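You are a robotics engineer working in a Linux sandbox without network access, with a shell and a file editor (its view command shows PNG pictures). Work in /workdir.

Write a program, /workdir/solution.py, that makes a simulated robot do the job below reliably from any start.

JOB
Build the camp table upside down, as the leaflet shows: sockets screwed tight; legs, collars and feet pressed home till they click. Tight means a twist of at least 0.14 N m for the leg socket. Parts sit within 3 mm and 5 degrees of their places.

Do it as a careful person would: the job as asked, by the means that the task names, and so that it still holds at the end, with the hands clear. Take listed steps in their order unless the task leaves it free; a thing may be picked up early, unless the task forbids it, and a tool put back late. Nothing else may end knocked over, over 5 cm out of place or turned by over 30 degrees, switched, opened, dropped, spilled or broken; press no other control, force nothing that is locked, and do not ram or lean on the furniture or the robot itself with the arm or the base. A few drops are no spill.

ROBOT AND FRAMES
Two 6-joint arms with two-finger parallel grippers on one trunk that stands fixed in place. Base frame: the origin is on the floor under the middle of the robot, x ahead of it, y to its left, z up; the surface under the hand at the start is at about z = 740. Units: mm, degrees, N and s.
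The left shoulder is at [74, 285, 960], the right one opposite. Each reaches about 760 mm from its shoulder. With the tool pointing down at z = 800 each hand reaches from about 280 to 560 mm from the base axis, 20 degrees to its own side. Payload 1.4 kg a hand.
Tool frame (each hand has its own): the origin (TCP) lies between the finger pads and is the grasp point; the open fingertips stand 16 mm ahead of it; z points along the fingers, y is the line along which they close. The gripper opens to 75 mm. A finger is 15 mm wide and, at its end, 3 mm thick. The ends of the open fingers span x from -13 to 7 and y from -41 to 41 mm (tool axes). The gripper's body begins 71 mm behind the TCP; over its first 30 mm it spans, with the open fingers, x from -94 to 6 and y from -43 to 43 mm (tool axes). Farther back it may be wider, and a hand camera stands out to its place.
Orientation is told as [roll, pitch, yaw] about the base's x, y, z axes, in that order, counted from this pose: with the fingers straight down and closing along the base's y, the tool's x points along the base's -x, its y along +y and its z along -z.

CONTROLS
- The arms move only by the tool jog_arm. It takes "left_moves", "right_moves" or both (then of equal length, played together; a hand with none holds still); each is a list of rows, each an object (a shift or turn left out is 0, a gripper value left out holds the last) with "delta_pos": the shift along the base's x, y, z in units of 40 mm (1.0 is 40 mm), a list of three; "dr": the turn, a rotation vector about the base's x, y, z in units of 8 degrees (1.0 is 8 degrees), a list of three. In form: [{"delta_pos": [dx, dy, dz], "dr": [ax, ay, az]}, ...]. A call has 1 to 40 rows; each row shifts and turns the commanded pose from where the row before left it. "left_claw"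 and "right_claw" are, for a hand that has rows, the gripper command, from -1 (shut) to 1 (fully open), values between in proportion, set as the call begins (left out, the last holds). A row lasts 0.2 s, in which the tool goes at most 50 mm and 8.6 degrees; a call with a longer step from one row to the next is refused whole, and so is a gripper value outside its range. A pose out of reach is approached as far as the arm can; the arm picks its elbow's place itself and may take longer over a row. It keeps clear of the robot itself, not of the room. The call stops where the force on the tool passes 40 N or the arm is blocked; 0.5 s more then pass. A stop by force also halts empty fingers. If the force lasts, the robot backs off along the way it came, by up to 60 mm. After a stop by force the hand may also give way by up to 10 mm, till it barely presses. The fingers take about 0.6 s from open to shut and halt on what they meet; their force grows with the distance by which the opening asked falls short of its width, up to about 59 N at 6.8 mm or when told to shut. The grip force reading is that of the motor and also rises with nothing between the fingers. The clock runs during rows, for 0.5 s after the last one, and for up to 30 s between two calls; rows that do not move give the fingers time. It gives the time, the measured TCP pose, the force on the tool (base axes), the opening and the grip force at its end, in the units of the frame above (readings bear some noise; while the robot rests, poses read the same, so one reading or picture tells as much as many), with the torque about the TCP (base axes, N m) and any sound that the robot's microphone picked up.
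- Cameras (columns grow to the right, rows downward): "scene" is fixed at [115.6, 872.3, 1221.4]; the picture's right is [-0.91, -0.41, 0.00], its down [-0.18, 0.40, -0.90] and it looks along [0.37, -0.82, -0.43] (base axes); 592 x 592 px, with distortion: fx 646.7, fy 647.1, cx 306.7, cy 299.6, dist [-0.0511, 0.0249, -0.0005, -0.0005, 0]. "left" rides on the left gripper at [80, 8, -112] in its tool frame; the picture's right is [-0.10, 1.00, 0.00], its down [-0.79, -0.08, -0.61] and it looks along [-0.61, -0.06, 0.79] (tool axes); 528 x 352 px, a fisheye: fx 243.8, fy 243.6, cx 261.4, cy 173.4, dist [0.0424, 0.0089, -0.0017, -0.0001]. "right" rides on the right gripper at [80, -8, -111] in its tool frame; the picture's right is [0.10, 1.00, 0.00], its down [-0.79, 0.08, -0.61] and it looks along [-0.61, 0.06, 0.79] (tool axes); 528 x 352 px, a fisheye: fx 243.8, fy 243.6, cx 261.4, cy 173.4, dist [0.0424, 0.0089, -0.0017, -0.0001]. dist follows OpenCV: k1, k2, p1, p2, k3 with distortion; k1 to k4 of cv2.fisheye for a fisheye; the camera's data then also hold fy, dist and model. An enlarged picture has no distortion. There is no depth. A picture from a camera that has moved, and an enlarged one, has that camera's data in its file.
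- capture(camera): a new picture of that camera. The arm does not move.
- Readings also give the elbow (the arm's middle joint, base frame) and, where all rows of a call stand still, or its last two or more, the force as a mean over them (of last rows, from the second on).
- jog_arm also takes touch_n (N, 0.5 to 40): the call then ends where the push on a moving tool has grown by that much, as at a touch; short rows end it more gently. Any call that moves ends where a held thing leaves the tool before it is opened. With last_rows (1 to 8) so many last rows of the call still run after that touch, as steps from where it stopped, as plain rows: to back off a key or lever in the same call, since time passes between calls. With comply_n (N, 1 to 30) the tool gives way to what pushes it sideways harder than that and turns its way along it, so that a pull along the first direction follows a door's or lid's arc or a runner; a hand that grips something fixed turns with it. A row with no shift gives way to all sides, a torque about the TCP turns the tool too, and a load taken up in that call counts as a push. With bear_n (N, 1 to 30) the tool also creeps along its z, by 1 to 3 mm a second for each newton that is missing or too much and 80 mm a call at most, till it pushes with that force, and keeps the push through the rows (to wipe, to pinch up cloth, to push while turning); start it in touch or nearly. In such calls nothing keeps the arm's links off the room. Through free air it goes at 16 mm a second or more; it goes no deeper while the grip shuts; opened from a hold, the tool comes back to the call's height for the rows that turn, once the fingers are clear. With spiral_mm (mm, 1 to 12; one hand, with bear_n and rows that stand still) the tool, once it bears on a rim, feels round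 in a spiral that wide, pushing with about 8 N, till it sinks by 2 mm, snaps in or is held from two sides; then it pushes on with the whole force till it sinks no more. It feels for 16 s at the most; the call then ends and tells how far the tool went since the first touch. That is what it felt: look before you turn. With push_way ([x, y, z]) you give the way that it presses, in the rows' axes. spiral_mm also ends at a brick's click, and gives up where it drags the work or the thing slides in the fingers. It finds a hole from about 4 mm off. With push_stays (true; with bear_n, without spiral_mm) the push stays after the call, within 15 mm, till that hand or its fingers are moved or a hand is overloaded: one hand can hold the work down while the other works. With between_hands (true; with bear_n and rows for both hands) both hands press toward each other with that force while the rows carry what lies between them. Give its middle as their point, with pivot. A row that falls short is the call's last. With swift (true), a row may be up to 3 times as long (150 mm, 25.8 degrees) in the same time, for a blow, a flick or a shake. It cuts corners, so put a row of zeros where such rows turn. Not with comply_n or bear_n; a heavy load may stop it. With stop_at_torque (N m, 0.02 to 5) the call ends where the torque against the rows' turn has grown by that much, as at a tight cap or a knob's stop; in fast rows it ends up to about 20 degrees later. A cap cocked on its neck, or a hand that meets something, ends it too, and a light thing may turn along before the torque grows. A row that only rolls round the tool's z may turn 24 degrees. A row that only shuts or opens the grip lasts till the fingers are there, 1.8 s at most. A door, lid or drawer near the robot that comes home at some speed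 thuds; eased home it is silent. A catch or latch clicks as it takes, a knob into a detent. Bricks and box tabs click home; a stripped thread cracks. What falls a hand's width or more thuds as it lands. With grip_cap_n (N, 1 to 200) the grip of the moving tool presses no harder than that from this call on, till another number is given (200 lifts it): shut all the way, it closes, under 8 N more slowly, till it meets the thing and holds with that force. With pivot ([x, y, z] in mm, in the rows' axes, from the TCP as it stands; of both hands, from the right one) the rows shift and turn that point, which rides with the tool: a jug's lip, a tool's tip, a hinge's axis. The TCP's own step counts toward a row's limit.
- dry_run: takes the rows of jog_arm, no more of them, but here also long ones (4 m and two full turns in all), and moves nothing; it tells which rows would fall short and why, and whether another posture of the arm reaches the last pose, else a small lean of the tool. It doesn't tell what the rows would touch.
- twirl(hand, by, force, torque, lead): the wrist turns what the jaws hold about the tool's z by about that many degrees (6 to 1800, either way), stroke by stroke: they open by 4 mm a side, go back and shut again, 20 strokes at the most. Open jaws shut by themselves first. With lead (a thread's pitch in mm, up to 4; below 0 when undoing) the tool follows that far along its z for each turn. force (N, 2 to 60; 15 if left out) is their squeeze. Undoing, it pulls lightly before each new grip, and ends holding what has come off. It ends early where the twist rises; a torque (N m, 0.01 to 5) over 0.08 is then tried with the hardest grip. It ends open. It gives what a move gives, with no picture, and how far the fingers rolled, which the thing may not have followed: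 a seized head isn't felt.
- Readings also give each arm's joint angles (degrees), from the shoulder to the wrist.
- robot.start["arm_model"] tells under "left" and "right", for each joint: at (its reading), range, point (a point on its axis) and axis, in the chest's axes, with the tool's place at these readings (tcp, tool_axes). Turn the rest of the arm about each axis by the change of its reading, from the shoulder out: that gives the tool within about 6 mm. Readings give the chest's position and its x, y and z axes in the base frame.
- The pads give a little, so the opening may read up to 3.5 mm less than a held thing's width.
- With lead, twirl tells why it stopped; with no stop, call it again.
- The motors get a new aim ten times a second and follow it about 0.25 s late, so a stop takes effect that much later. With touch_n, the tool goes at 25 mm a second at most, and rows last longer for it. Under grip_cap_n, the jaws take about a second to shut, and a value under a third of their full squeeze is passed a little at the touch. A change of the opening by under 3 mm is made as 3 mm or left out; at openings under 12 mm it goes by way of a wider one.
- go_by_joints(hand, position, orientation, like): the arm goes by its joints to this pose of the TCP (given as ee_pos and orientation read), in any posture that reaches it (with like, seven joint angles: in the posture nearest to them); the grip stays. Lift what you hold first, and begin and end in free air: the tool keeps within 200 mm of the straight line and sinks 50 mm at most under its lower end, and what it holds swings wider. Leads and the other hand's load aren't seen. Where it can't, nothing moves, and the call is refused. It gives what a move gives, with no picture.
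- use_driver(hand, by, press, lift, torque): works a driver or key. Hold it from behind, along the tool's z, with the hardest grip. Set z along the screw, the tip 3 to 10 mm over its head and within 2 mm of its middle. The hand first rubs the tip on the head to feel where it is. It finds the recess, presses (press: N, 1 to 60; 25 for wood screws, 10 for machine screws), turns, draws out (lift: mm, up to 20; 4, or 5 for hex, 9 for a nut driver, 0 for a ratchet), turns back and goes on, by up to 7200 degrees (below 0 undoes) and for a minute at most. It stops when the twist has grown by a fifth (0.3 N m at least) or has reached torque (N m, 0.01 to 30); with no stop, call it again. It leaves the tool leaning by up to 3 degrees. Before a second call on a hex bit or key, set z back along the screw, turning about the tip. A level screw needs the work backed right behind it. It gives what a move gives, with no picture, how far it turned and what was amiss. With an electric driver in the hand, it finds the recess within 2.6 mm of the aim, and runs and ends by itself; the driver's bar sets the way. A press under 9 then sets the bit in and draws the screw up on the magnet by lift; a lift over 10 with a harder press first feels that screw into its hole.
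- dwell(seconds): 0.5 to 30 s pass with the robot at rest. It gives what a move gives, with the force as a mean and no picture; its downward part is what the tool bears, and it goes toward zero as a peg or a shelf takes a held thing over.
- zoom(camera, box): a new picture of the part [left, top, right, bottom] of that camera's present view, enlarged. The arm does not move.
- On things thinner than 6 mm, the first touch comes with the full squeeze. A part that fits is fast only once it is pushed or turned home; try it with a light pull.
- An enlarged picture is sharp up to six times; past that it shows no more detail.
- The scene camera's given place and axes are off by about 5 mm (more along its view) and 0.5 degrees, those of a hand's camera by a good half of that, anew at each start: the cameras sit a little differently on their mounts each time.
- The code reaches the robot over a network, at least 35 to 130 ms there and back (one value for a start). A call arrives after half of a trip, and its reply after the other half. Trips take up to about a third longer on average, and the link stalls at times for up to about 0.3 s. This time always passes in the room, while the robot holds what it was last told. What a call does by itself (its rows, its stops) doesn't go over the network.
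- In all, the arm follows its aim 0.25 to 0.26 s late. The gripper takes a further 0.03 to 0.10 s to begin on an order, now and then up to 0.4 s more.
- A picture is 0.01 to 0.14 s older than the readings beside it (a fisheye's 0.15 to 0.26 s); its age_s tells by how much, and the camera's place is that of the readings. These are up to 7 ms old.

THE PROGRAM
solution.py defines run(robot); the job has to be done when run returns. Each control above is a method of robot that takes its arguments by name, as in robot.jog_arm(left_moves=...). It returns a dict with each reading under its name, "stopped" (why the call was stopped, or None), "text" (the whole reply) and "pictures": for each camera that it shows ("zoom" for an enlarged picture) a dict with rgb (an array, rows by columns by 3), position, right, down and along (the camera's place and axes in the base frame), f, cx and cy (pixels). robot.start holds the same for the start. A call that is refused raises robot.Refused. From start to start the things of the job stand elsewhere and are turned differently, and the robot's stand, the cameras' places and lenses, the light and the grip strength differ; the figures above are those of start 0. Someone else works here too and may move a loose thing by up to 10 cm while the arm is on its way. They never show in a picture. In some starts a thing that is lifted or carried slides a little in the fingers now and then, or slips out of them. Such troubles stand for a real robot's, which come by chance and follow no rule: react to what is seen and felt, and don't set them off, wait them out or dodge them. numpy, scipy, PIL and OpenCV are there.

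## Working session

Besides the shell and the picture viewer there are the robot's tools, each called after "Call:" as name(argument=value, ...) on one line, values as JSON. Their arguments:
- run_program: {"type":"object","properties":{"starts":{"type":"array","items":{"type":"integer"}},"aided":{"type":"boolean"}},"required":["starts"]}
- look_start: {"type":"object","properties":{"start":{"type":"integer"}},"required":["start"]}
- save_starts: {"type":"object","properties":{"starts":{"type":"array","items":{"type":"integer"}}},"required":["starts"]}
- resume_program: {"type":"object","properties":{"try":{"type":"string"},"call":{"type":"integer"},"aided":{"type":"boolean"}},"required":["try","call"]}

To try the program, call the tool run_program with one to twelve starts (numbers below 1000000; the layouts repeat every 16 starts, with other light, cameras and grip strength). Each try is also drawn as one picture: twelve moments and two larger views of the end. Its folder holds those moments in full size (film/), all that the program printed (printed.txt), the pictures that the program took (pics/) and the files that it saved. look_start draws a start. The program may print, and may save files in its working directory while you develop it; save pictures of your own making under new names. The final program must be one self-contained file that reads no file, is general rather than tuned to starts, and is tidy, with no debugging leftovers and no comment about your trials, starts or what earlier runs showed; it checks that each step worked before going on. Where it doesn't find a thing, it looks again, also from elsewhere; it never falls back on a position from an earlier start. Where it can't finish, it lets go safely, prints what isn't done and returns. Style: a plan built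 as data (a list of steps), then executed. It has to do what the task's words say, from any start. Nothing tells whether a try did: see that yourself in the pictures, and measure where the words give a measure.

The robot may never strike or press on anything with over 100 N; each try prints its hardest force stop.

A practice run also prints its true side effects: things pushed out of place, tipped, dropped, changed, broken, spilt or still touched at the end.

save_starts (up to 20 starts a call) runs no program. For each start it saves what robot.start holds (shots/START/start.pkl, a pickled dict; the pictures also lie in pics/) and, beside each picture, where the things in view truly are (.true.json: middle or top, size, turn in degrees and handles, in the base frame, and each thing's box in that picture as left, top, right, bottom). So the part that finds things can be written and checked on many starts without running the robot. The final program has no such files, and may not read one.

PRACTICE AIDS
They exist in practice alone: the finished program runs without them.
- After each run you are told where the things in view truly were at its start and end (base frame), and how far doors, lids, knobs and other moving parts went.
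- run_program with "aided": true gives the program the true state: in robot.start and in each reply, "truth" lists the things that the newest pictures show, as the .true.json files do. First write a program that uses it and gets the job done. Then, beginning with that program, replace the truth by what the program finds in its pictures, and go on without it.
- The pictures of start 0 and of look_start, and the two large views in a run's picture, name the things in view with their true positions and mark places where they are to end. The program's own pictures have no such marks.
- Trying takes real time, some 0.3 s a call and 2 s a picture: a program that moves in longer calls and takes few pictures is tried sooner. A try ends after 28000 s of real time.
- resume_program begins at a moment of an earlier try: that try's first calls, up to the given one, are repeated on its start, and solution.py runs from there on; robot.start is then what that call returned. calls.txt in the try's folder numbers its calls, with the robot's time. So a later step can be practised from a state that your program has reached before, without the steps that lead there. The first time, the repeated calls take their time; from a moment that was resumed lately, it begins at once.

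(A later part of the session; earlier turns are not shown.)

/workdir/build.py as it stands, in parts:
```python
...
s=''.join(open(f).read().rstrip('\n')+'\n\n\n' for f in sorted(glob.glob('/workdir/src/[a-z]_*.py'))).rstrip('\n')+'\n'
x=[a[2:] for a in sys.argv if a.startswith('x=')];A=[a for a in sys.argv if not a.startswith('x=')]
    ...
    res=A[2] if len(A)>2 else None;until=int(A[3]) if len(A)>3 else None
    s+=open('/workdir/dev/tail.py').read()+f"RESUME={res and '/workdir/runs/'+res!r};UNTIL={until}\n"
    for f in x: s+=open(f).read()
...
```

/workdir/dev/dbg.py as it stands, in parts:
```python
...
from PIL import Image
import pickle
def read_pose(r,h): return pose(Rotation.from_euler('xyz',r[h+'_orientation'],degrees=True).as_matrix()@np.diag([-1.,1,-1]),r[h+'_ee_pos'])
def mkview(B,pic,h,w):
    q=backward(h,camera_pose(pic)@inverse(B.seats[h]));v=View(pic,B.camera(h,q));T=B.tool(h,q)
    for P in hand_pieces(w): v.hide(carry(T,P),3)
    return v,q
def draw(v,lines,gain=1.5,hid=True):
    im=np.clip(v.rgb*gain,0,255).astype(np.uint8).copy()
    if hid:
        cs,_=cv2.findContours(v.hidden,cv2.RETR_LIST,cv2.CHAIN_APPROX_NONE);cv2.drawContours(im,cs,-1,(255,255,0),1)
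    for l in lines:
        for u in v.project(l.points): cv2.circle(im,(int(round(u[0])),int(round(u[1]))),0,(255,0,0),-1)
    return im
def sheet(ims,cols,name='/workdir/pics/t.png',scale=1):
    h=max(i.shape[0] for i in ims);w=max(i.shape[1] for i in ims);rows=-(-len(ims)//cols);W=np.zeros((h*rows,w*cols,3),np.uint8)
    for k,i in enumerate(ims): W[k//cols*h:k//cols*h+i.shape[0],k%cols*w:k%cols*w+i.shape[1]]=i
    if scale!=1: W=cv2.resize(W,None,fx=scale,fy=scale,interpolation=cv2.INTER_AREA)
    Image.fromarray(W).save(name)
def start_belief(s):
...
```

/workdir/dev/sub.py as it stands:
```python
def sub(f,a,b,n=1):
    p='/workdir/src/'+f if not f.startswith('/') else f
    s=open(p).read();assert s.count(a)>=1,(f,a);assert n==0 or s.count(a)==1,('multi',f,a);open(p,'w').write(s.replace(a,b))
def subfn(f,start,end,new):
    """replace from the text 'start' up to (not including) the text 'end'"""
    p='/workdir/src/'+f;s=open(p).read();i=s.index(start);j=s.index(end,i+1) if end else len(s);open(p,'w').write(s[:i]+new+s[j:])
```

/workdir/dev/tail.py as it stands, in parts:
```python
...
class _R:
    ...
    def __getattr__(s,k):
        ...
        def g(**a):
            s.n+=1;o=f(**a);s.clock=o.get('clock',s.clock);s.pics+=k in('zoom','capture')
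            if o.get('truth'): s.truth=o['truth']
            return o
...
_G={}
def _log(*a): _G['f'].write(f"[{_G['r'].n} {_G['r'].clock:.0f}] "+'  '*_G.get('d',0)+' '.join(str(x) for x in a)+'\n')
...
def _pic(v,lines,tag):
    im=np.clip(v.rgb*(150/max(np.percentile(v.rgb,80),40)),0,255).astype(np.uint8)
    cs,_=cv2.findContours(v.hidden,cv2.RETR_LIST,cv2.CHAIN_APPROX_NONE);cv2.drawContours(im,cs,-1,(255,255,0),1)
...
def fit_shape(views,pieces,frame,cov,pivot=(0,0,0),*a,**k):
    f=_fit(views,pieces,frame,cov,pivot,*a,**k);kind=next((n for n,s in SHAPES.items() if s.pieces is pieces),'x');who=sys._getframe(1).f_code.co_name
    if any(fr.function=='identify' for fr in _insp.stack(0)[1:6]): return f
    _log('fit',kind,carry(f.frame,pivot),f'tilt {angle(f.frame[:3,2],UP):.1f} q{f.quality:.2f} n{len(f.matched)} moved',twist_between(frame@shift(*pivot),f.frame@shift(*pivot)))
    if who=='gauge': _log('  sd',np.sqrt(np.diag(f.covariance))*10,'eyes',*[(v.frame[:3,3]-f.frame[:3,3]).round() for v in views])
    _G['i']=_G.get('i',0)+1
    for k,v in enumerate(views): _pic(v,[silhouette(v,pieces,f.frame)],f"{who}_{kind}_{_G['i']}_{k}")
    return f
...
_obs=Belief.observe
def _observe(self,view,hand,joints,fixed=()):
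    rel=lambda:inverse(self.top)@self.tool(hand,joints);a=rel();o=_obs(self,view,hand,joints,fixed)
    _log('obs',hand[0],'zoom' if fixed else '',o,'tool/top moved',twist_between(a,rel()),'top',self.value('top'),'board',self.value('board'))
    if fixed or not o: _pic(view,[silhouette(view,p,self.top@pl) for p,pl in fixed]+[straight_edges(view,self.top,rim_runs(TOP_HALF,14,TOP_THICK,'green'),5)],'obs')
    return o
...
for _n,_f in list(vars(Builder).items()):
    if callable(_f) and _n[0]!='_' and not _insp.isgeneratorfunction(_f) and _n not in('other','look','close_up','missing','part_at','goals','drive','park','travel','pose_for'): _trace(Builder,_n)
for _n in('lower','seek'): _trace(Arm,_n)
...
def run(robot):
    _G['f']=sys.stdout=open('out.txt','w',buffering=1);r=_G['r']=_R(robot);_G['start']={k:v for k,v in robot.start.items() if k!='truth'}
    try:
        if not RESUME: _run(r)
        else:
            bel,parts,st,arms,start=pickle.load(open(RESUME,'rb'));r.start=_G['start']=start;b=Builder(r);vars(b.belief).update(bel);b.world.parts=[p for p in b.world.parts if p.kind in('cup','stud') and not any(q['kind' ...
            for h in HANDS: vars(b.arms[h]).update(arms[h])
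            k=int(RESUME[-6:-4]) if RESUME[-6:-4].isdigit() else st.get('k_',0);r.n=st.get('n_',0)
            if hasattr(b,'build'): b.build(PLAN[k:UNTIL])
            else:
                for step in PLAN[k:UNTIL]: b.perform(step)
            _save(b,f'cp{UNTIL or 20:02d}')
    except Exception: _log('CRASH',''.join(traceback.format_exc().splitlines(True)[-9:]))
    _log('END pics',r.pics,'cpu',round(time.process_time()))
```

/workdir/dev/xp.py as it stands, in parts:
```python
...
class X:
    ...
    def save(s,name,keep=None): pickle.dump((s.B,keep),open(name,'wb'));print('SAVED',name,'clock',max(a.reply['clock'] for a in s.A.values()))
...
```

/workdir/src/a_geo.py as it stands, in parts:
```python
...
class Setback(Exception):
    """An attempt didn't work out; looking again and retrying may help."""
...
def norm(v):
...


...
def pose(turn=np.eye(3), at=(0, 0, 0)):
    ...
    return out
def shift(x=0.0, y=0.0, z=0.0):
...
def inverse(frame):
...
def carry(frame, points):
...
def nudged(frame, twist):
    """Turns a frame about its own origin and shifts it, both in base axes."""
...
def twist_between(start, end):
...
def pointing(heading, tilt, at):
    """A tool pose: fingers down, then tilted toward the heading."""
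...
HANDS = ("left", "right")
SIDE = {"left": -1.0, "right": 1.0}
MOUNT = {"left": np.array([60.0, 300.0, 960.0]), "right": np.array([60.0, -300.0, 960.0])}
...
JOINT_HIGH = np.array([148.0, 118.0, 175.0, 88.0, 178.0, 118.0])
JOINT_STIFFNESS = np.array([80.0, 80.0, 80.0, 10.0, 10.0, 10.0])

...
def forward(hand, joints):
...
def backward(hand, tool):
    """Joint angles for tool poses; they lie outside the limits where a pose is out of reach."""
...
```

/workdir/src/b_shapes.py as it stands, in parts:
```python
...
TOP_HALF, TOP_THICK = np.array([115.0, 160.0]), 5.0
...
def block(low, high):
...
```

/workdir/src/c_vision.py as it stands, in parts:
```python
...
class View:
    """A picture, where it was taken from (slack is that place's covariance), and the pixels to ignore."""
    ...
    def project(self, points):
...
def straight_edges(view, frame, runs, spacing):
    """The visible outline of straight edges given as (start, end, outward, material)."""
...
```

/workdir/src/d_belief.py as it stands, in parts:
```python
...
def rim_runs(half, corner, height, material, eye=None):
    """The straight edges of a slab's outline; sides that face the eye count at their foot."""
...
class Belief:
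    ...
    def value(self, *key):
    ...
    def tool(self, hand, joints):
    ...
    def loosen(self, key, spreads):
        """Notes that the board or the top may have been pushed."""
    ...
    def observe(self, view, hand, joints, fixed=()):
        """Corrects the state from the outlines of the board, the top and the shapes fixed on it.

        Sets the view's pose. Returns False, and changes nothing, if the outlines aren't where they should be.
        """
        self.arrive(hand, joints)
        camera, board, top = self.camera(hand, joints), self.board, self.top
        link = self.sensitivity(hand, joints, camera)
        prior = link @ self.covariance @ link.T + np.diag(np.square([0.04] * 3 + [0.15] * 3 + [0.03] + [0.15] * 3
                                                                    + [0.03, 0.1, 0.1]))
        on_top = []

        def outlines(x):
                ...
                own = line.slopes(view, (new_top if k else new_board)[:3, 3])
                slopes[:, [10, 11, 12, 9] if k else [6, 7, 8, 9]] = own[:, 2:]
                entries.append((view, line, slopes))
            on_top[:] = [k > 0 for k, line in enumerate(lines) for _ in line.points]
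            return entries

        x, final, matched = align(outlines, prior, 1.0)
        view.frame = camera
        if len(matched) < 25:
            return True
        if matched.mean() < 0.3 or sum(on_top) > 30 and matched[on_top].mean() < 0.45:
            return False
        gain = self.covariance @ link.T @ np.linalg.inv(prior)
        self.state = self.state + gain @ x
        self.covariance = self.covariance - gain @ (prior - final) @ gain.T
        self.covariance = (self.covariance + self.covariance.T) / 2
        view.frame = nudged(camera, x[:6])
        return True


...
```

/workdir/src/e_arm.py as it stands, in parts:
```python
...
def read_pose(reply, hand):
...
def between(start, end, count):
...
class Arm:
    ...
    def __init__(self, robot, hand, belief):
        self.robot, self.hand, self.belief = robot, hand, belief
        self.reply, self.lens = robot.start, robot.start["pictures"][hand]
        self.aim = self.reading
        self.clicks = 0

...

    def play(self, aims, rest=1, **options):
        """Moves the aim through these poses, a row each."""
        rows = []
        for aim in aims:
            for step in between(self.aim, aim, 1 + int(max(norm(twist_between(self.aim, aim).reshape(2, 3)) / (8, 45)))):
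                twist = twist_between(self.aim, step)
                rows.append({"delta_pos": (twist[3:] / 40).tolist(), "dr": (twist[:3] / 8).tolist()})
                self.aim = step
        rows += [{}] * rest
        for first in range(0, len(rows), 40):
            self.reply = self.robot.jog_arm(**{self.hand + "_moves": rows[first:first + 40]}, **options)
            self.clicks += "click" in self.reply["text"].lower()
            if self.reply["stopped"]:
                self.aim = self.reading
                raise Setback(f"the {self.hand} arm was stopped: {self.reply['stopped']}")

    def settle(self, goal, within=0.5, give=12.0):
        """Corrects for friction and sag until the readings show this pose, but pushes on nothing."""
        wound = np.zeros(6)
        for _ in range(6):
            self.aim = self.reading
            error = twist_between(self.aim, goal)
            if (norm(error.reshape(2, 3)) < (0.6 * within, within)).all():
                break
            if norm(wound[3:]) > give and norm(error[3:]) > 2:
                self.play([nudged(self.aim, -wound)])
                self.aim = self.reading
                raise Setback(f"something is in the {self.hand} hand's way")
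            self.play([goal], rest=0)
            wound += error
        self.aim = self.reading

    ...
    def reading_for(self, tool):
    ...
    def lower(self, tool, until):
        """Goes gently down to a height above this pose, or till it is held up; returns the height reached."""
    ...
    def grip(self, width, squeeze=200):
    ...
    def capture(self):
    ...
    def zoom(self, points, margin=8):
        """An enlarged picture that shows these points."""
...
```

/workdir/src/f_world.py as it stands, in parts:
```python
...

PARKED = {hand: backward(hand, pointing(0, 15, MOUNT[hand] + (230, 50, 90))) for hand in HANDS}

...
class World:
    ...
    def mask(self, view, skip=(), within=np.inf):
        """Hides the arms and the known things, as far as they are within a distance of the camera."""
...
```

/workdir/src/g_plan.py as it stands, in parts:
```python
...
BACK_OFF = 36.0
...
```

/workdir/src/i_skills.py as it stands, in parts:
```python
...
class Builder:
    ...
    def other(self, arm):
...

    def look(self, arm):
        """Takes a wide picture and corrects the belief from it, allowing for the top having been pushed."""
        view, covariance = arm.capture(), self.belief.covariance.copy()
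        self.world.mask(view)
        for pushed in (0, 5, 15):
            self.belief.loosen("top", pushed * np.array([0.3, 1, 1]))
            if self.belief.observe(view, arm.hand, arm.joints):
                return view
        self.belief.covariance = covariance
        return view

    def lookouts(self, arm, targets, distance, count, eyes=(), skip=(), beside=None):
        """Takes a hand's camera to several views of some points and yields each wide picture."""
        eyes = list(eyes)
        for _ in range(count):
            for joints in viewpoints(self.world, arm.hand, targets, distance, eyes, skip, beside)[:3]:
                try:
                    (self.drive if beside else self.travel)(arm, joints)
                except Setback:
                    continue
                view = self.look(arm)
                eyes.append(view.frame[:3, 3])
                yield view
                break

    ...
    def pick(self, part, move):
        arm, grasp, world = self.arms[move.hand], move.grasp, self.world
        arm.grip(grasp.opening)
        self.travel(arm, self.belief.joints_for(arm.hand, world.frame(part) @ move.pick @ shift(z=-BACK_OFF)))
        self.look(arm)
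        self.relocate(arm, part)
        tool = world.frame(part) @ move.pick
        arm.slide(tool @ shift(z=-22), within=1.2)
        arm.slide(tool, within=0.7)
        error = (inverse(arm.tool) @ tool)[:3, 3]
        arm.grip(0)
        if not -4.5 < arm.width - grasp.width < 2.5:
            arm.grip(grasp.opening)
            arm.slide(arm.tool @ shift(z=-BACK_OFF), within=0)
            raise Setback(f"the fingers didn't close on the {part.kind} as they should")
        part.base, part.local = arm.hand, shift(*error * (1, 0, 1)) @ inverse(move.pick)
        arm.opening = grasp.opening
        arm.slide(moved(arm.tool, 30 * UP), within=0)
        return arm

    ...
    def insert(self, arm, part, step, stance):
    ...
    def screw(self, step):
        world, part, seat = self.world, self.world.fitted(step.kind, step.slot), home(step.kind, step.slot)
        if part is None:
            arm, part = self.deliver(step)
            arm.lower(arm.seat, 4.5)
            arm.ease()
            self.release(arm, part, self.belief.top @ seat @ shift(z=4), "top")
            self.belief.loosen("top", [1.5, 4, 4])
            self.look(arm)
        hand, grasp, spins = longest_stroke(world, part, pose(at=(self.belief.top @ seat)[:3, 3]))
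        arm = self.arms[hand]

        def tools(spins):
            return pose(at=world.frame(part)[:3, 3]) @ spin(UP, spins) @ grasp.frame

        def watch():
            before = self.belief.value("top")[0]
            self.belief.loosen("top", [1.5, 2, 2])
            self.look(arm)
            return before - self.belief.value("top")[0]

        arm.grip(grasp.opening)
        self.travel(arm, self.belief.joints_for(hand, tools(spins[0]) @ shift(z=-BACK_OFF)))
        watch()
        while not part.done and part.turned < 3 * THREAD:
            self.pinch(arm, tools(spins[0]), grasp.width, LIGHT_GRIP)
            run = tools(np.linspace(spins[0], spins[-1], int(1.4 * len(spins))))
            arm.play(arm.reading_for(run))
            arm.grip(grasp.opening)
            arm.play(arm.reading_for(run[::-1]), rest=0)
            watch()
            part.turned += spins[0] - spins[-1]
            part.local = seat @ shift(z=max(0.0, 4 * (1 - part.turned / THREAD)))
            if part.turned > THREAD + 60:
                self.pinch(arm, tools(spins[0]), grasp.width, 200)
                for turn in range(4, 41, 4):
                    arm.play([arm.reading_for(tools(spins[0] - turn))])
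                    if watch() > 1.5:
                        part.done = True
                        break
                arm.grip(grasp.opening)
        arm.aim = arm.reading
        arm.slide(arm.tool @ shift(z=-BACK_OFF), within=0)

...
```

```bash
cd /workdir; W=200 dev/o 021_start7 0 999 all | cut -c1-200 | head -150
```

```text
[0 0] build [Step(kind='socket', slot=1, action='screw')]
[0 0] CHECKPOINT cp00 pics 0 cpu 1
[0 0] perform Step(kind='socket', slot=1, action='screw')
[0 0] survey [socket]
[0 0] screw Step(kind='socket', slot=1, action='screw')
[0 0] deliver Step(kind='socket', slot=1, action='screw')
[0 0] pick <socket board None> M(left ga40+ w24 [-6.1 0. 37.8] S[625.4 68.4 755.2]t0)
[1 94] . grip [ 297.9 347.9 1058.8] lag [ 0. 0. -0.5 0.8 -1.3 0.3] F [0.4 0.5 0.3] Mz 0.0 w 38.1
[4 104] obs l True tool/top moved [ 0.2 0. -0. -2.3 3.6 -0.6] top [ -1. 537.8 -60.1] board [ -0.9 537.2 -59.1 749.6]
[4 104] relocate left <socket board None>
[5 104] fit socket [ 340.2 -129.4 760.3] tilt 0.4 q0.98 n132 moved [-0.1 0.3 1.2 -0.9 1.3 1.7]
[15 114] . grip [ 336.3 -124.5 777.6] lag [-0.1 0.2 0. -0.1 0. 0. ] F [ 0.7 -0.3 -0.3] Mz 0.02 w 22.8
[16 115] insert left <socket left None> Step(kind='socket', slot=1, action='screw') S[625.4 68.4 755.2]t0
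[16 115] hover left <socket left None> S[625.4 68.4 755.2]t0 top
[19 120] obs l True tool/top moved [ 0.1 -0.2 -0.1 0.2 0.1 0.4] top [ -1. 537.8 -60. ] board [ -0.9 537.2 -59. 749.5]
[19 120] measure_hold left <socket left None>
[20 120] fit socket [619.4 69.8 816.5] tilt 1.1 q1.00 n74 moved [ 0.4 1. 0. 0.2 -0. 0.1]
[20 120] = [ 85.4 130. 5.6]
[23 123] gauge left <socket left None> Step(kind='socket', slot=1, action='screw')
[26 127] obs r True tool/top moved [-0.1 0. -0.1 -0.3 -0.5 0.6] top [ -1. 537.9 -59.8] board [ -0.9 537.4 -58.9 749.9]
[27 127] fit stud [626.2 68.9 767.3] tilt 0.0 q0.91 n32 moved [ 0. -0. -0. 1. 0.3 0.4]
[27 127] fit stud [624.2 69.6 765.5] tilt 0.0 q0.62 n37 moved [-0. -0. -0. -1. 1. -1.4]
[27 127] fit socket [625.5 67.8 779.1] tilt 1.1 q0.73 n151 moved [-0.9 -0.3 0.1 -0.9 -0.6 -0.4]
[27 127] sd [ 6.7 5.7 14.5 2.2 2.1 2.3] eyes [-130. 59. 68.] [-145. -264. 154.]
[33 132] . settle [619.3 70.6 804.7] lag [-0.3 -0.2 0.2 1.3 0.4 2.8] F [-4.8 3.6 -0.1] Mz -0.03 w 22.8
[34 133] seek [620.6 70.9 804.5]
[35 134] . seek [621.5 71.8 806.9] lag [-0.1 0.3 -0. -0.9 -0.9 -4.8] F [ 4.2 -2.1 -0.6] Mz 0.04 w 22.8
[36 135] . seek [619.4 71. 804.4] lag [ 0. 0.5 0.1 -1.3 -0.1 -5. ] F [ 1.4 0.2 -0.3] Mz -0.02 w 22.8
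[37 136] . seek [619.4 71.7 802.6] lag [ 0.3 0.7 -0. -2. -0.1 -6. ] F [-5.6 2.4 1. ] Mz -0.02 w 22.8
[38 136] . seek [619.1 70.8 803.1] lag [ 0.3 1.2 0.1 -3.6 1.4 -9.2] F [ 1.5 -0.2 1.1] Mz 0.02 w 22.8
[39 137] . seek [619.4 70.9 802. ] lag [ 0.7 1.3 -0.1 -4.7 2. -11. ] F [-2.4 0.6 0. ] Mz 0.01 w 22.8
[40 138] . seek [620.3 72.2 802.8] lag [ 0.7 1.3 -0.2 -4.9 0.8 -11.8] F [ 2.7 -2.4 1. ] Mz 0.02 w 22.8
[41 139] . seek [619.6 71.1 802.3] lag [ 0.7 1.4 -0.1 -5.3 2.5 -11.2] F [ 0.6 -1.2 1.4] Mz 0.0 w 22.8
[42 140] . seek [618.9 70.4 800.4] lag [ 0.6 1.2 -0.1 -3.8 1.7 -9.4] F [-1. 0.8 0.3] Mz -0.01 w 22.8
[42 140] = True
[42 140] lower [620.6 70.9 793.1] 4.50
[43 140] . lower [620.6 71.3 795.8] lag [ 0.3 -0.4 -0.2 0.2 -0.4 -7.7] F [-2.7 0. 3.2] Mz -0.02 w 22.8
[43 140] = 2.71
[44 141] . ease [620.4 70.8 795.8] lag [ 0.1 -0. 0.1 0.2 0.5 0. ] F [-1.3 -0.3 -0.3] Mz -0.02 w 22.8
[44 141] release left <socket left 1> [625.2 68.6 758.9] top
[45 143] . grip [620.6 70.7 796.6] lag [ 0.2 0.2 0.1 0. 0.6 -0.7] F [-0.5 0.9 -0.1] Mz 0.01 w 37.7
[47 144] obs l True tool/top moved [-0. -0.1 0.1 -0.1 0.7 0.2] top [ -1.1 538.4 -60.6] board [ -1. 537.5 -59.1 750. ]
[48 146] . grip [600.7 78.3 823.7] lag [-0. -0.1 -0. -1.4 0.5 0.5] F [ 1.1 0.3 -0.7] Mz 0.0 w 43.7
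[53 154] obs l True tool/top moved [ 0.1 -0.1 0.3 -0. 1.8 0.7] top [ -1.3 538.5 -61.8] board [ -1. 537.6 -59.2 749.8]
[53 154] pinch left [620.2 62.6 796.4] 24 3.00
[54 156] . slide [618.4 62.1 795.3] lag [-0.5 -0.2 -0.5 1.9 0.4 0.8] F [ 5.1 -3.9 -0.9] Mz 0.06 w 43.7
[59 160] SETBACK something is in the left hand's way
something is in the left hand's way
[59 160] perform Step(kind='socket', slot=1, action='screw')
[59 160] survey [socket]
[59 160] screw Step(kind='socket', slot=1, action='screw')
[60 162] . grip [617.2 64.2 788. ] lag [0. 0. 0. 0. 0. 0.1] F [ 0.4 -0.5 0.1] Mz 0.01 w 43.7
[63 165] . settle [596.7 50.6 821.1] lag [-0.1 0. -0.3 -0.3 -1.9 -1.6] F [ 5.5 -3.9 -0.5] Mz 0.04 w 43.7
[64 165] obs l True tool/top moved [-0. 0. -0.1 0.1 -1.7 -0.1] top [ -1.2 538.6 -60.3] board [ -1. 537.6 -59.2 749.8]
[64 165] pinch left [620. 64.3 796.4] 24 3.00
[70 170] . settle [620.3 62. 797.4] lag [ 0.2 0.2 0.1 -0.4 2.2 -1. ] F [-5.1 3.3 0.8] Mz 0.02 w 43.7
[72 174] . grip [621.2 65.7 797.2] lag [ 0. 0.3 0. -1. -0.6 -0.3] F [-6.5 2.9 -0.1] Mz -0.02 w 24.0
[73 177] . screw [623.1 77. 795.2] lag [-0.7 -0.7 -0.6 0.9 -2.3 1.1] F [3.2 0.3 1.5] Mz 0.05 w 23.5
[74 179] . grip [622.3 76.3 793.3] lag [-0.6 -0.6 -0.4 1.6 -1.6 3.1] F [ 1.2 -0.5 -0.9] Mz 0.01 w 44.4
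[75 182] . screw [618.1 67.2 793.4] lag [-0.5 -1.1 0.2 2.2 -2.9 2.8] F [ 3.4 -1.8 -0.4] Mz -0.01 w 44.4
[76 182] obs l False tool/top moved [-0. 0. -0. -0. -0. -0.] top [ -1.2 538.6 -60.3] board [ -1. 537.6 -59.2 749.8]
[76 182] obs l False tool/top moved [-0. 0. -0. -0. -0. -0.] top [ -1.2 538.6 -60.3] board [ -1. 537.6 -59.2 749.8]
[76 182] obs l True tool/top moved [-0. -0. 3.5 -7.9 20.1 0. ] top [ -4.7 537.2 -75.9] board [ -1. 537.6 -59.2 749.8]
[76 182] pinch left [626.2 43.1 796. ] 24 3.00
[76 182] SETBACK a pose is out of the left arm's reach
a pose is out of the left arm's reach
[76 182] perform Step(kind='socket', slot=1, action='screw')
[76 182] survey [socket]
[76 182] screw Step(kind='socket', slot=1, action='screw')
[77 184] . grip [616.9 68.2 789.2] lag [-0.2 -0.5 0.1 1.3 -1. 4.1] F [ 4. -2.8 -0.6] Mz -0.02 w 44.4
[80 188] obs l False tool/top moved [-0. 0. -0. -0. -0. -0.] top [ -4.7 537.2 -75.9] board [ -1. 537.6 -59.2 749.8]
[80 188] obs l False tool/top moved [-0. 0. -0. -0. -0. -0.] top [ -4.7 537.2 -75.9] board [ -1. 537.6 -59.2 749.8]
[80 188] obs l True tool/top moved [ 0. -0.1 -3.5 8.3 -20. 0.5] top [ -1.2 536.6 -59.4] board [ -1. 537.6 -59.3 749.8]
[80 188] pinch left [617.4 66.4 795.9] 24 3.00
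[88 197] . grip [616.1 67. 793.6] lag [ 0.2 -0.3 0.2 0.9 0.5 -0.8] F [-1.5 -0.7 0.6] Mz -0.02 w 23.6
[89 201] . screw [621. 80.1 791.9] lag [-1.7 -1.6 -0.8 1.3 -4.5 3.7] F [4. 1.1 1.2] Mz 0.02 w 23.5
[90 202] . grip [620.3 78.1 791.8] lag [-0.7 -1.2 -0.4 1.7 -2.3 3.9] F [ 1.7 -0.6 0.1] Mz -0.01 w 44.5
[91 206] . screw [617.7 65.6 802.4] lag [ 0.3 0.5 0.4 -0.5 0.7 -6.2] F [-3.2 2.5 -0.2] Mz -0.04 w 44.5
[92 206] obs l True tool/top moved [-0. -0.1 -0.4 1. -0.1 0.8] top [ -0.7 537. -59.8] board [ -1. 537.6 -59.3 749.6]
[92 206] pinch left [616.8 66.6 795.5] 24 3.00
[98 212] . grip [616.8 66.7 796.7] lag [-0.4 0. -0.1 0.8 -0.3 -0.6] F [ 0.7 -0.6 0. ] Mz 0.01 w 23.5
[99 216] . screw [621.1 78.7 796. ] lag [-0.8 -0.3 -0.9 0.3 -2.9 -0.5] F [ 2.9 0.3 -0.9] Mz 0.06 w 23.3
[100 218] . grip [621.1 76.2 797.1] lag [-0. -0.2 -0.4 0.1 -0.3 -1.6] F [ 0.2 -0.7 0.4] Mz 0.0 w 44.4
[101 221] . screw [615.8 65.7 802.4] lag [-0.2 0.7 0.2 0.8 0.8 -6.8] F [-3.4 2.1 0.7] Mz -0.04 w 44.4
[102 221] obs l True tool/top moved [-0. -0. -0.5 2. -1.5 0.1] top [ -0.2 536.2 -59. ] board [ -1. 537.6 -59.3 749.6]
[102 221] pinch left [614.8 68.2 795.1] 24 3.00
[104 224] . grip [615.4 67.5 793.6] lag [-0.2 -0.3 -0.3 0.1 -0.1 1.1] F [ 0.4 -0.1 1.2] Mz 0.01 w 24.0
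[105 228] . screw [621.7 78.6 792.9] lag [-1.3 0.5 -0.8 -2.4 -1.3 2.5] F [ 3. -0.2 0.5] Mz 0.04 w 24.0
[106 229] . grip [618.2 79.3 788.2] lag [-1.3 -0.1 -0.7 1.2 -1.9 7. ] F [ 0.6 -0.5 -0.6] Mz 0.06 w 44.0
[107 233] . screw [615.9 69.3 795.6] lag [ 0.1 -0.3 -0.1 -0.9 -1.2 -0.6] F [ 3.5 -2.6 -1.6] Mz -0.03 w 44.0
[108 233] obs l True tool/top moved [-0. 0. 0.2 -0.7 -0.3 -0.3] top [ -0.4 536.4 -58.5] board [ -1. 537.6 -59.4 749.6]
[108 233] pinch left [615.5 68.4 794.8] 24 3.00
[110 236] . grip [615.3 67.7 792.5] lag [ 0.1 0.3 -0.1 -0.1 0.3 1.6] F [1.6 0.1 0.8] Mz -0.03 w 25.5
[111 240] . screw [620.6 78. 791.8] lag [-0.6 0.5 -0.7 -0.8 -0.3 3.2] F [ 2.7 -0.4 0.8] Mz 0.03 w 24.8
[112 241] . grip [620.5 78.2 791.7] lag [-0.7 0.4 -0.7 -0.6 -0.5 3.3] F [ 1. 0.2 -0.7] Mz 0.03 w 43.9
[113 245] . screw [615.5 69. 794.7] lag [-0.1 0.3 0. -0. -0.6 0.2] F [-4.6 3.3 1.6] Mz -0.02 w 43.9
[114 245] obs l True tool/top moved [-0.1 -0. -0.4 0.4 0.3 0.2] top [ -0. 537.1 -59.4] board [ -1. 537.6 -59.4 749.6]
[114 245] pinch left [615.3 68.1 794.4] 24 3.00
[117 249] . grip [614.4 68.3 791.4] lag [-0.3 -0.4 0.1 1. -0.5 3.5] F [-1. 0.8 -0.3] Mz -0.06 w 25.5
[118 253] . screw [620.3 78.5 791.3] lag [-1.2 0.2 -0.6 -0.6 -1.3 3.3] F [1.6 0.2 0. ] Mz 0.06 w 25.3
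[119 254] . grip [620. 78.6 791. ] lag [-1.2 -0.1 -0.5 -0.2 -1.3 3.5] F [-1. 1.4 -0.6] Mz 0.03 w 44.4
[120 258] . screw [615.3 69.3 794.1] lag [ 0.1 0. 0.5 -0.1 -1.2 0.4] F [-1.8 1.1 0.3] Mz -0.02 w 44.4
[121 258] obs l True tool/top moved [-0. -0. 0.1 -0. -0.7 0.2] top [ -0.1 537.1 -58.6] board [ -1. 537.6 -59.4 749.6]
[121 258] pinch left [615.4 68.8 794.1] 24 3.00
[123 261] . grip [615. 68.8 791.7] lag [-0.2 -0.5 -0.1 1.1 0. 2.1] F [-0.4 0. -0.2] Mz -0.01 w 25.8
[124 264] . screw [620.1 76.7 791.5] lag [-0.9 0. -0.5 -0.3 1.3 2.7] F [-2.4 -0.2 1.3] Mz 0.03 w 24.0
[125 266] . grip [618.2 77.2 790. ] lag [-0.8 -0.1 -0.2 1.6 0.9 4.1] F [ 1.3 -0.8 -0.8] Mz 0.03 w 44.0
[126 269] . screw [614.9 68.4 794.3] lag [-0. -0.3 -0.2 0.6 0.3 -0.3] F [-4.4 3.8 -0.2] Mz -0.04 w 44.0
[127 269] obs l True tool/top moved [-0. -0.1 -0.6 1. -0.5 0.3] top [ 0.5 537.5 -58.9] board [ -1. 537.6 -59.4 749.5]
[127 269] pinch left [614.5 69.4 793.7] 24 3.00
[132 276] . grip [614. 70.2 793.9] lag [ 0.2 0.1 0.1 0.9 -0.4 -0.7] F [0.1 1.1 0.8] Mz 0.04 w 23.6
[133 280] . screw [618.4 80.1 792.7] lag [-0.7 -1.5 -0.4 0.9 -1.5 0.6] F [-2.2 0.6 1.4] Mz 0.04 w 23.6
[134 281] . grip [618. 78.7 793.8] lag [-0.3 -1.6 -0.1 1.2 -0.1 -0.6] F [ 2.1 -0.3 0.3] Mz 0.04 w 43.5
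[135 284] . screw [616.9 68.9 801.9] lag [ 0.7 0.7 0.3 -2.6 0.4 -8. ] F [-2.5 1.6 1.5] Mz -0.05 w 43.5
[136 284] obs l True tool/top moved [-0. -0. -0.1 0.9 -2. 0.1] top [ 0.6 536.9 -57. ] board [ -1. 537.6 -59.4 749.5]
[136 284] pinch left [613.7 71.4 793.4] 24 3.00
[139 289] . grip [613.7 71.6 789.5] lag [-0.1 -0.1 -0.3 -0.3 -0.1 3.5] F [-2.1 0.2 -0.1] Mz 0.0 w 25.7
[140 293] . screw [616.2 79.1 790.8] lag [-0.8 0.5 -0.2 1.7 1.5 2.8] F [ 1.2 -0.1 0.5] Mz 0.05 w 24.5
[141 294] . grip [615.9 79.3 790.7] lag [-0.8 0.3 -0.2 2.1 1.4 2.9] F [-1.1 -0.1 0.7] Mz 0.03 w 44.4
[142 298] . screw [612.7 72.5 791.3] lag [-0.1 -0.6 0. 1.2 -1.1 1.9] F [ 0. 0.1 -0.4] Mz 0.0 w 44.4
[143 298] obs l True tool/top moved [-0. 0. -0.5 2.1 -1.5 -0. ] top [ 1.1 535.9 -56.2] board [ -1. 537.6 -59.4 749.5]
[143 298] pinch left [611.6 72.9 793. ] 24 3.00
[144 299] . slide [611. 72.6 788.3] lag [-0.2 -0.3 0.1 0.6 0.3 4.7] F [ 5.3 -3.2 -2.8] Mz -0.01 w 44.4
[150 306] . grip [611.3 72.5 792.5] lag [-0. 0.2 -0.2 0. 0.2 -0.5] F [-0.1 1.3 0.5] Mz 0.0 w 24.3
[151 310] . screw [615. 78.5 790.6] lag [-0.6 0.3 -0.3 0.8 3.6 2.6] F [-6.8 1.6 -0.5] Mz -0.01 w 24.5
[152 311] . grip [615.4 80. 791.6] lag [-0.2 0.2 -0.3 0.4 2.1 1.6] F [ 0.6 -1.2 0. ] Mz 0.02 w 44.4
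[153 315] . screw [611.1 71.6 792.7] lag [-0.1 0.3 0. 0.3 1.3 0.4] F [-4.2 2.8 0.4] Mz -0.07 w 44.4
[154 315] obs l True tool/top moved [-0. -0. 0.1 0.1 2.1 0.1] top [ 1. 535.7 -58.2] board [ -1. 537.6 -59.5 749.5]
[154 315] pinch left [611.5 70.8 792.7] 24 3.00
[156 319] . grip [610.5 71.7 790.7] lag [-0.3 -0.4 -0.1 1.2 0.1 2.3] F [-1.7 1.1 0.8] Mz -0.03 w 24.8
[157 322] . screw [615.3 78.5 790.9] lag [-1. 0.1 -0.4 0.6 1.5 1.8] F [ 5.7 -0.5 0. ] Mz 0.06 w 24.8
[158 324] . grip [614.6 79.8 789.2] lag [-1.1 -0. -0.3 1.4 0.2 3.5] F [ 2.4 -0.8 0.7] Mz 0.04 w 43.9
[159 327] . screw [610.6 69.8 792.2] lag [-0.1 -0.3 0.5 0.9 1. 0.4] F [-4.4 3.4 0.9] Mz -0.03 w 43.9
[160 327] obs l True tool/top moved [-0. 0. -0.1 0.4 -1.4 -0.1] top [ 1.1 535.4 -56.9] board [ -1. 537.6 -59.5 749.5]
[160 327] pinch left [611. 72.2 792.3] 24 3.00
[163 330] . settle [610.4 73.3 790.3] lag [-0.1 -0.2 -0.2 0.7 -1.1 2. ] F [-4.8 3.9 1.4] Mz 0.02 w 43.9
[166 334] . grip [609.2 73.5 789.6] lag [-0.3 -0.3 0.3 1.9 -0.9 2.3] F [-0.4 0. 0.2] Mz 0.0 w 26.2
[167 338] . screw [610.8 80.6 792.4] lag [0. 0. 0. 0. 0. 0.] F [ 1. -1. 0.5] Mz -0.05 w 23.3 stopped in row 14 (left hand): the held thing left the tool; the commanded pose is now the measured one
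[167 338] SETBACK the left arm was stopped: stopped in row 14 (left hand): the held thing left the tool; the commanded pose is now the measured one
the left arm was stopped: stopped in row 14 (left hand): the held thing left the tool; the commanded pose is now the measured one
[167 338] CHECKPOINT cp01 pics 22 cpu 12
[167 338] END pics 22 cpu 12
```

```bash
cd /workdir; sed -n 114,123p runs/021_start7/calls.txt | cut -c1-250; ls runs/021_start7/dbg; cd runs/021_start7/dbg; python /workdir/tile.py /tmp/t.png 3 0.7 0027_gauge* 0027_anch* 0076_obs.jpg 0080_obs.jpg
```

```text
114 154.4 s capture
115 155.9 s jog_arm
116 156.7 s jog_arm
117 157.5 s jog_arm
118 158.3 s jog_arm
119 159.3 s jog_arm
120 160.3 s jog_arm
121 161.7 s jog_arm
122 163.1 s jog_arm
123 163.9 s jog_arm
0005_refine_socket_1_0.jpg
0020_measure_hold_socket_2_0.jpg
0027_anchored_stud_3_0.jpg
0027_anchored_stud_4_0.jpg
0027_gauge_socket_5_0.jpg
0027_gauge_socket_5_1.jpg
0076_obs.jpg
0080_obs.jpg
```

View /tmp/t.png

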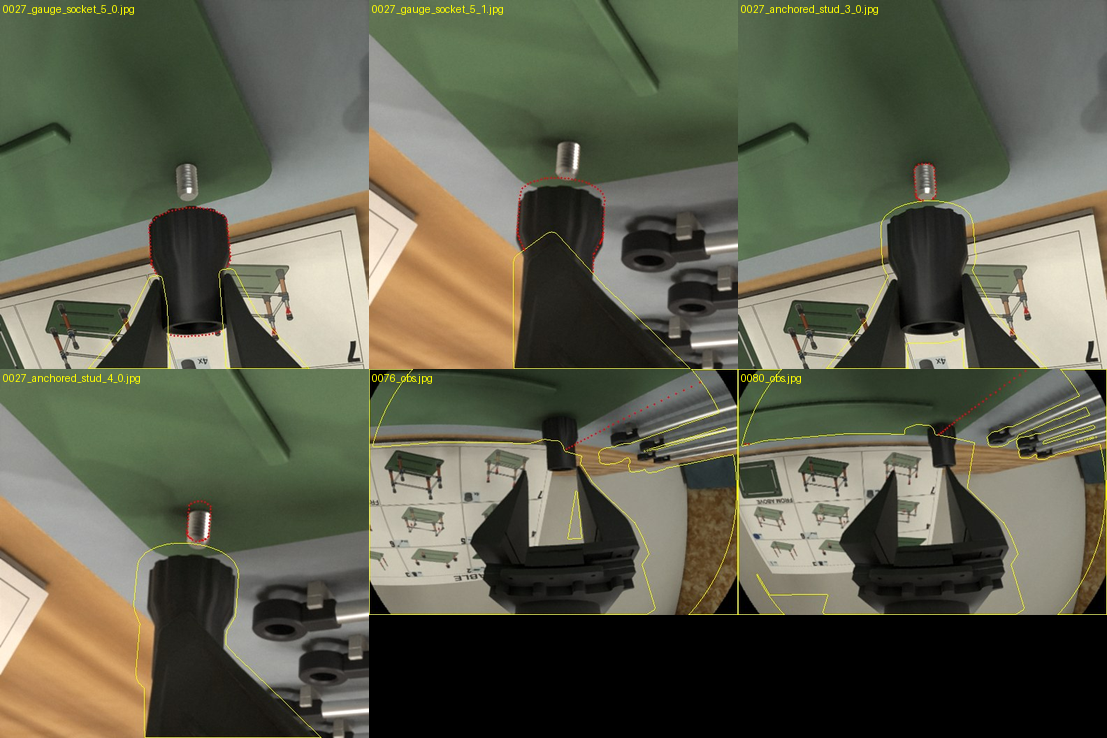

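```bash
cd /workdir/runs/021_start7; ls pics | head -40 | tr '\n' ' '; python -c "
from PIL import Image
import glob
z=sorted(glob.glob('pics/*zoom.png'));print(z)
a=Image.open(z[-1]).crop((220,170,340,290)).resize((480,480),Image.BICUBIC);b=Image.open(z[-2]).crop((210,200,330,320)).resize((480,480),Image.BICUBIC)
w=Image.open(sorted(glob.glob('pics/*right.png'))[-1])
c=Image.new('RGB',(1490,480));c.paste(a,(0,0));c.paste(b,(480,0));c.paste(w,(960,0));c.save('/tmp/t.png')"
```

```text
076_zoom.json 076_zoom.png 082_left.json 082_left.png 084_zoom.json 084_zoom.png 100_left.json 100_left.png 101_zoom.json 101_zoom.png 105_zoom.json 105_zoom.png 108_right.json 108_right.png 109_zoom.json 109_zoom.png 131_left.json 131_left.png 138_left.json 138_left.png 150_left.json 150_left.png 164_left.json 164_left.png 169_left.json 169_left.png 182_left.json 182_left.png 194_left.json 194_left.png 201_left.json 201_left.png 207_left.json 207_left.png 215_left.json 215_left.png 222_left.json 222_left.png 232_left.json 232_left.png ['pics/076_zoom.png', 'pics/084_zoom.png', 'pics/101_zoom.png', 'pics/105_zoom.png', 'pics/109_zoom.png']
```

View /tmp/t.png

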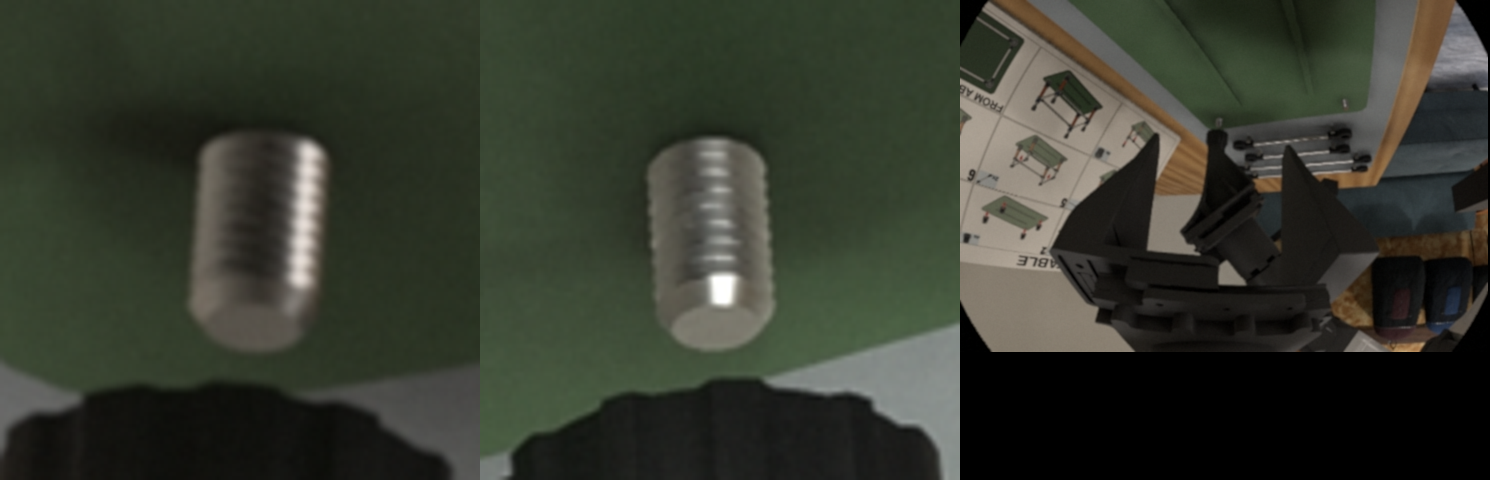

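```bash
cd /workdir; cat > /tmp/e2.py <<'EOF'
import sys; sys.path.insert(0,'/workdir/dev')
from sub import *
sub('a_geo.py','''JOINT_STIFFNESS =''','''JOINT_FRICTION = np.array([0.13, 0.33, 0.25, 0.26, 0.26, 0.15])
JOINT_STIFFNESS =''')
subfn('e_arm.py','    def play(','    def settle(','''    def play(self, aims, rest=1, **options):
        """Moves the aim through these poses, a row each; every joint is led by what its friction swallows."""
        rows = []
        for aim in aims:
            for step in between(self.aim, aim, 1 + int(max(norm(twist_between(self.aim, aim).reshape(2, 3)) / (7, 36)))):
                here, there = backward(self.hand, self.aim), backward(self.hand, step)
                lead = np.clip(self.lead + 6 * (there - here), -JOINT_FRICTION, JOINT_FRICTION)
                twist = (twist_between(self.aim, step) + twist_between(forward(self.hand, there), forward(self.hand, there + lead))
                         - twist_between(forward(self.hand, here), forward(self.hand, here + self.lead)))
                rows.append({"delta_pos": (twist[3:] / 40).tolist(), "dr": (twist[:3] / 8).tolist()})
                self.aim, self.lead = step, lead
        rows += [{}] * rest
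        for first in range(0, len(rows), 40):
            self.reply = self.robot.jog_arm(**{self.hand + "_moves": rows[first:first + 40]}, **options)
            self.clicks += "click" in self.reply["text"].lower()
            if self.reply["stopped"]:
                self.aim, self.lead = self.reading, np.zeros(6)
                raise Setback(f"the {self.hand} arm was stopped: {self.reply['stopped']}")

''')
sub('e_arm.py','''        self.aim = self.reading
        self.clicks = 0''','''        self.aim, self.lead = self.reading, np.zeros(6)
        self.clicks = 0''')
sub('f_world.py','pointing(0, 15, MOUNT[hand] + (230, 50, 90))','pointing(40 * SIDE[hand], 10, MOUNT[hand] + (230, 50, 90))')
sub('d_belief.py','''        Sets the view's pose. Returns False, and changes nothing, if the outlines aren't where they should be.
''','''        Sets the view's pose. Returns False if the top is in good view but not where it should be.
''')
sub('d_belief.py','''        if len(matched) < 25:
            return True
        if matched.mean() < 0.3 or sum(on_top) > 30 and matched[on_top].mean() < 0.45:
            return False
''','''        if len(matched) < 25 or matched.mean() < 0.3 or sum(on_top) > 30 and matched[on_top].mean() < 0.45:
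            return sum(on_top) < 80
''')
subfn('i_skills.py','    def look(','    def lookouts(','''    def look(self, arm, view=None):
        """Corrects the belief from a picture, a wide one unless given, allowing for the top having been pushed."""
        view, covariance = view or arm.capture(), self.belief.covariance.copy()
        self.world.mask(view)
        for pushed in (0, 5, 15):
            self.belief.loosen("top", pushed * np.array([0.3, 1, 1]))
            if self.belief.observe(view, arm.hand, arm.joints):
                return view
        self.belief.covariance = covariance
        return view

    def watch(self, arm):
        """Has the other hand see where this one has pushed the top; returns how far it was turned clockwise."""
        watcher, before = self.other(arm), self.belief.value("top")[0]
        self.belief.loosen("top", [1.5, 3, 3])
        self.look(watcher, watcher.zoom(carry(self.belief.top, block((*-TOP_HALF, 0), (*TOP_HALF, 0)))))
        return before - self.belief.value("top")[0]

''')
subfn('i_skills.py','        def watch():','        arm.grip(grasp.opening)\n        self.travel','')
sub('i_skills.py','''shift(z=-BACK_OFF)))
        watch()
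''','''shift(z=-BACK_OFF)))
        self.watch(arm)
        self.look(arm)
''')
sub('i_skills.py','            watch()\n','            self.watch(arm)\n')
sub('i_skills.py','if watch() > 1.5','if self.watch(arm) > 1.5')
sub('i_skills.py','''            self.belief.loosen("top", [1.5, 4, 4])
            self.look(arm)
''','''            self.belief.loosen("top", [1.5, 4, 4])
''')
sub('i_skills.py','''            arm.play(arm.reading_for(run))
''','''            try:
                arm.play(arm.reading_for(run))
            except Setback:
                if "left the tool" not in arm.reply["stopped"]:
                    raise
''')
T='/workdir/dev/tail.py'
sub(T,"""            s.n+=1;o=f(**a);""","""            s.n+=1;o=f(**a);k=='jog_arm' and _jog(s,a,o);""")
sub(T,"_G={}\n","""_G={}
def _jog(s,a,o):
    for h in HANDS:
        if h+'_moves' not in a: continue
        c=_G.setdefault('cmd',{}).get(h)
        if c is None: c=read_pose(o,h)
        else:
            for r in a[h+'_moves']: c=nudged(c,np.r_[np.multiply(r.get('dr',[0,0,0]),8),np.multiply(r.get('delta_pos',[0,0,0]),40)])
        if o['stopped']: c=read_pose(o,h)
        _G['cmd'][h]=c;fr=[x.function for x in _insp.stack(0)[2:7] if x.function not in('g','play','_play2')]
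        open('jog.txt','a').write(f"{s.n} {h} {fr[0]} {len(a[h+'_moves'])} "+' '.join(f'{x:.2f}' for x in np.r_[backward(h,c),backward(h,read_pose(o,h))])+'\\n')
def _dump(tag,*a):
    def slim(v):
        if isinstance(v,list): return [slim(x) for x in v]
        if isinstance(v,View): return ('view',cv2.imencode('.png',v.rgb,[cv2.IMWRITE_PNG_COMPRESSION,1])[1],np.packbits(v.hidden),v.lens,v.frame,v.slack)
        return v
    _G['j']=_G.get('j',0)+1;os.makedirs('dump',exist_ok=True);pickle.dump([slim(x) for x in a],open(f"dump/{_G['r'].n:04d}_{_G['j']}_{tag.replace(' ','')}.pkl",'wb'))
""")
sub(T,"""    _log('fit',kind,""","""    _dump(who+'_'+kind,views,kind,frame,cov,pivot)
    _log('fit',kind,""")
sub(T,"""    rel=lambda:inverse(self.top)@self.tool(hand,joints);a=rel();o=_obs(self,view,hand,joints,fixed)
""","""    rel=lambda:inverse(self.top)@self.tool(hand,joints);a=rel();b4=copy.deepcopy(vars(self));s4=self.state;o=_obs(self,view,hand,joints,fixed)
    if self.state is s4: o=f'IGNORED {o}' and (_log('obs ignored'),_dump('obs',view,b4,hand,joints),_pic(view,[straight_edges(view,self.top,rim_runs(TOP_HALF,14,TOP_THICK,'green'),5)],'obs'),o)[-1]
""")
sub(T,"not in('other','look',","not in('other','watch','look',")
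sub(T,"for h in HANDS: vars(b.arms[h]).update(arms[h])","for h in HANDS: vars(b.arms[h]).update(arms[h])\n            if any(norm(b.arms[h].joints-PARKED[h])>5 for h in b.parked): b.parked=set()")
open('/workdir/dev/lib.py','a').write('''
import pickle
def undump(p):
    def fat(v):
        if isinstance(v,list): return [fat(x) for x in v]
        if isinstance(v,tuple) and len(v) and isinstance(v[0],str) and v[0]=='view':
            rgb=cv2.imdecode(v[1],1);w=View(dict(v[3],rgb=rgb),v[4]);w.hidden=np.unpackbits(v[2])[:w.hidden.size].reshape(w.hidden.shape).copy();w.slack=v[5];return w
        return v
    return fat(pickle.load(open(p,'rb')))
def draw(v,lines,path=None):
    from PIL import Image
    im=np.clip(v.rgb*(150/max(np.percentile(v.rgb,80),40)),0,255).astype(np.uint8)
    cs,_=cv2.findContours(v.hidden,cv2.RETR_LIST,cv2.CHAIN_APPROX_NONE);cv2.drawContours(im,cs,-1,(255,255,0),1)
    for l in lines:
        for u in v.project(l.points): cv2.circle(im,(int(round(u[0])),int(round(u[1]))),1,(255,0,0),-1)
    if path: Image.fromarray(im).save(path)
    return im
''')
EOF
python /tmp/e2.py; python build.py dev 015_start7/cp00.pkl 2
```

```text
['[61 88]   CHECKPOINT cp00 pics 42 cpu 38\n']
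```

Call:
resume_program(try="015_start7", call=61)

```text
start 7: the program ran to its end; ended at 828 s after 431 calls; force stops 0; side effects: none; picture: runs/022_start7/film.png
truly, at the start (base frame, mm): long brace middle [535.0, 335.0, 763.0], turned 0.0 degrees; short brace middle [535.0, 219.0, 763.0], turned 0.0 degrees; long brace middle [535.0, 277.0, 763.0], turned 0.0 degrees; short brace middle [535.0, 161.0, 763.0], turned 0.0 degrees; leg socket middle [565.0, -507.0, 754.0], turned 122.0 degrees; table leg middle [650.0, -262.0, 831.0], turned -90.0 degrees; lock collar middle [492.0, -247.0, 757.0], turned 143.0 degrees; rubber foot middle [542.0, -251.0, 762.0], turned -130.0 degrees; leg socket middle [341.0, -123.0, 760.0], turned -165.0 degrees; table leg middle [650.0, -319.0, 831.0], turned -90.0 degrees; lock collar middle [378.0, -238.0, 757.0], turned -111.0 degrees; rubber foot middle [617.0, -314.0, 762.0], turned 3.0 degrees; leg socket middle [356.0, -310.0, 754.0], turned 74.0 degrees; table leg middle [650.0, -376.0, 831.0], turned -90.0 degrees; lock collar middle [486.0, -398.0, 757.0], turned -3.0 degrees; rubber foot middle [565.0, -376.0, 762.0], turned -90.0 degrees
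truly, at the end (base frame, mm): long brace middle [535.0, 335.0, 763.0], turned 0.0 degrees; short brace middle [535.0, 219.0, 763.0], turned 0.0 degrees; long brace middle [535.0, 277.0, 763.0], turned 0.0 degrees; short brace middle [535.0, 161.0, 763.0], turned 0.0 degrees; leg socket middle [565.0, -507.0, 754.0], turned 122.0 degrees; table leg middle [650.0, -262.0, 831.0], turned -90.0 degrees; lock collar middle [492.0, -247.0, 757.0], turned 143.0 degrees; rubber foot middle [542.0, -251.0, 762.0], turned -130.0 degrees; leg socket middle [601.0, 105.0, 777.0], turned -136.0 degrees; table leg middle [650.0, -319.0, 831.0], turned -90.0 degrees; lock collar middle [378.0, -238.0, 757.0], turned -111.0 degrees; rubber foot middle [617.0, -314.0, 762.0], turned 3.0 degrees; leg socket middle [356.0, -310.0, 754.0], turned 74.0 degrees; table leg middle [650.0, -376.0, 831.0], turned -90.0 degrees; lock collar middle [489.0, -394.0, 757.0], turned -7.0 degrees; rubber foot middle [565.0, -376.0, 762.0], turned -90.0 degrees
```

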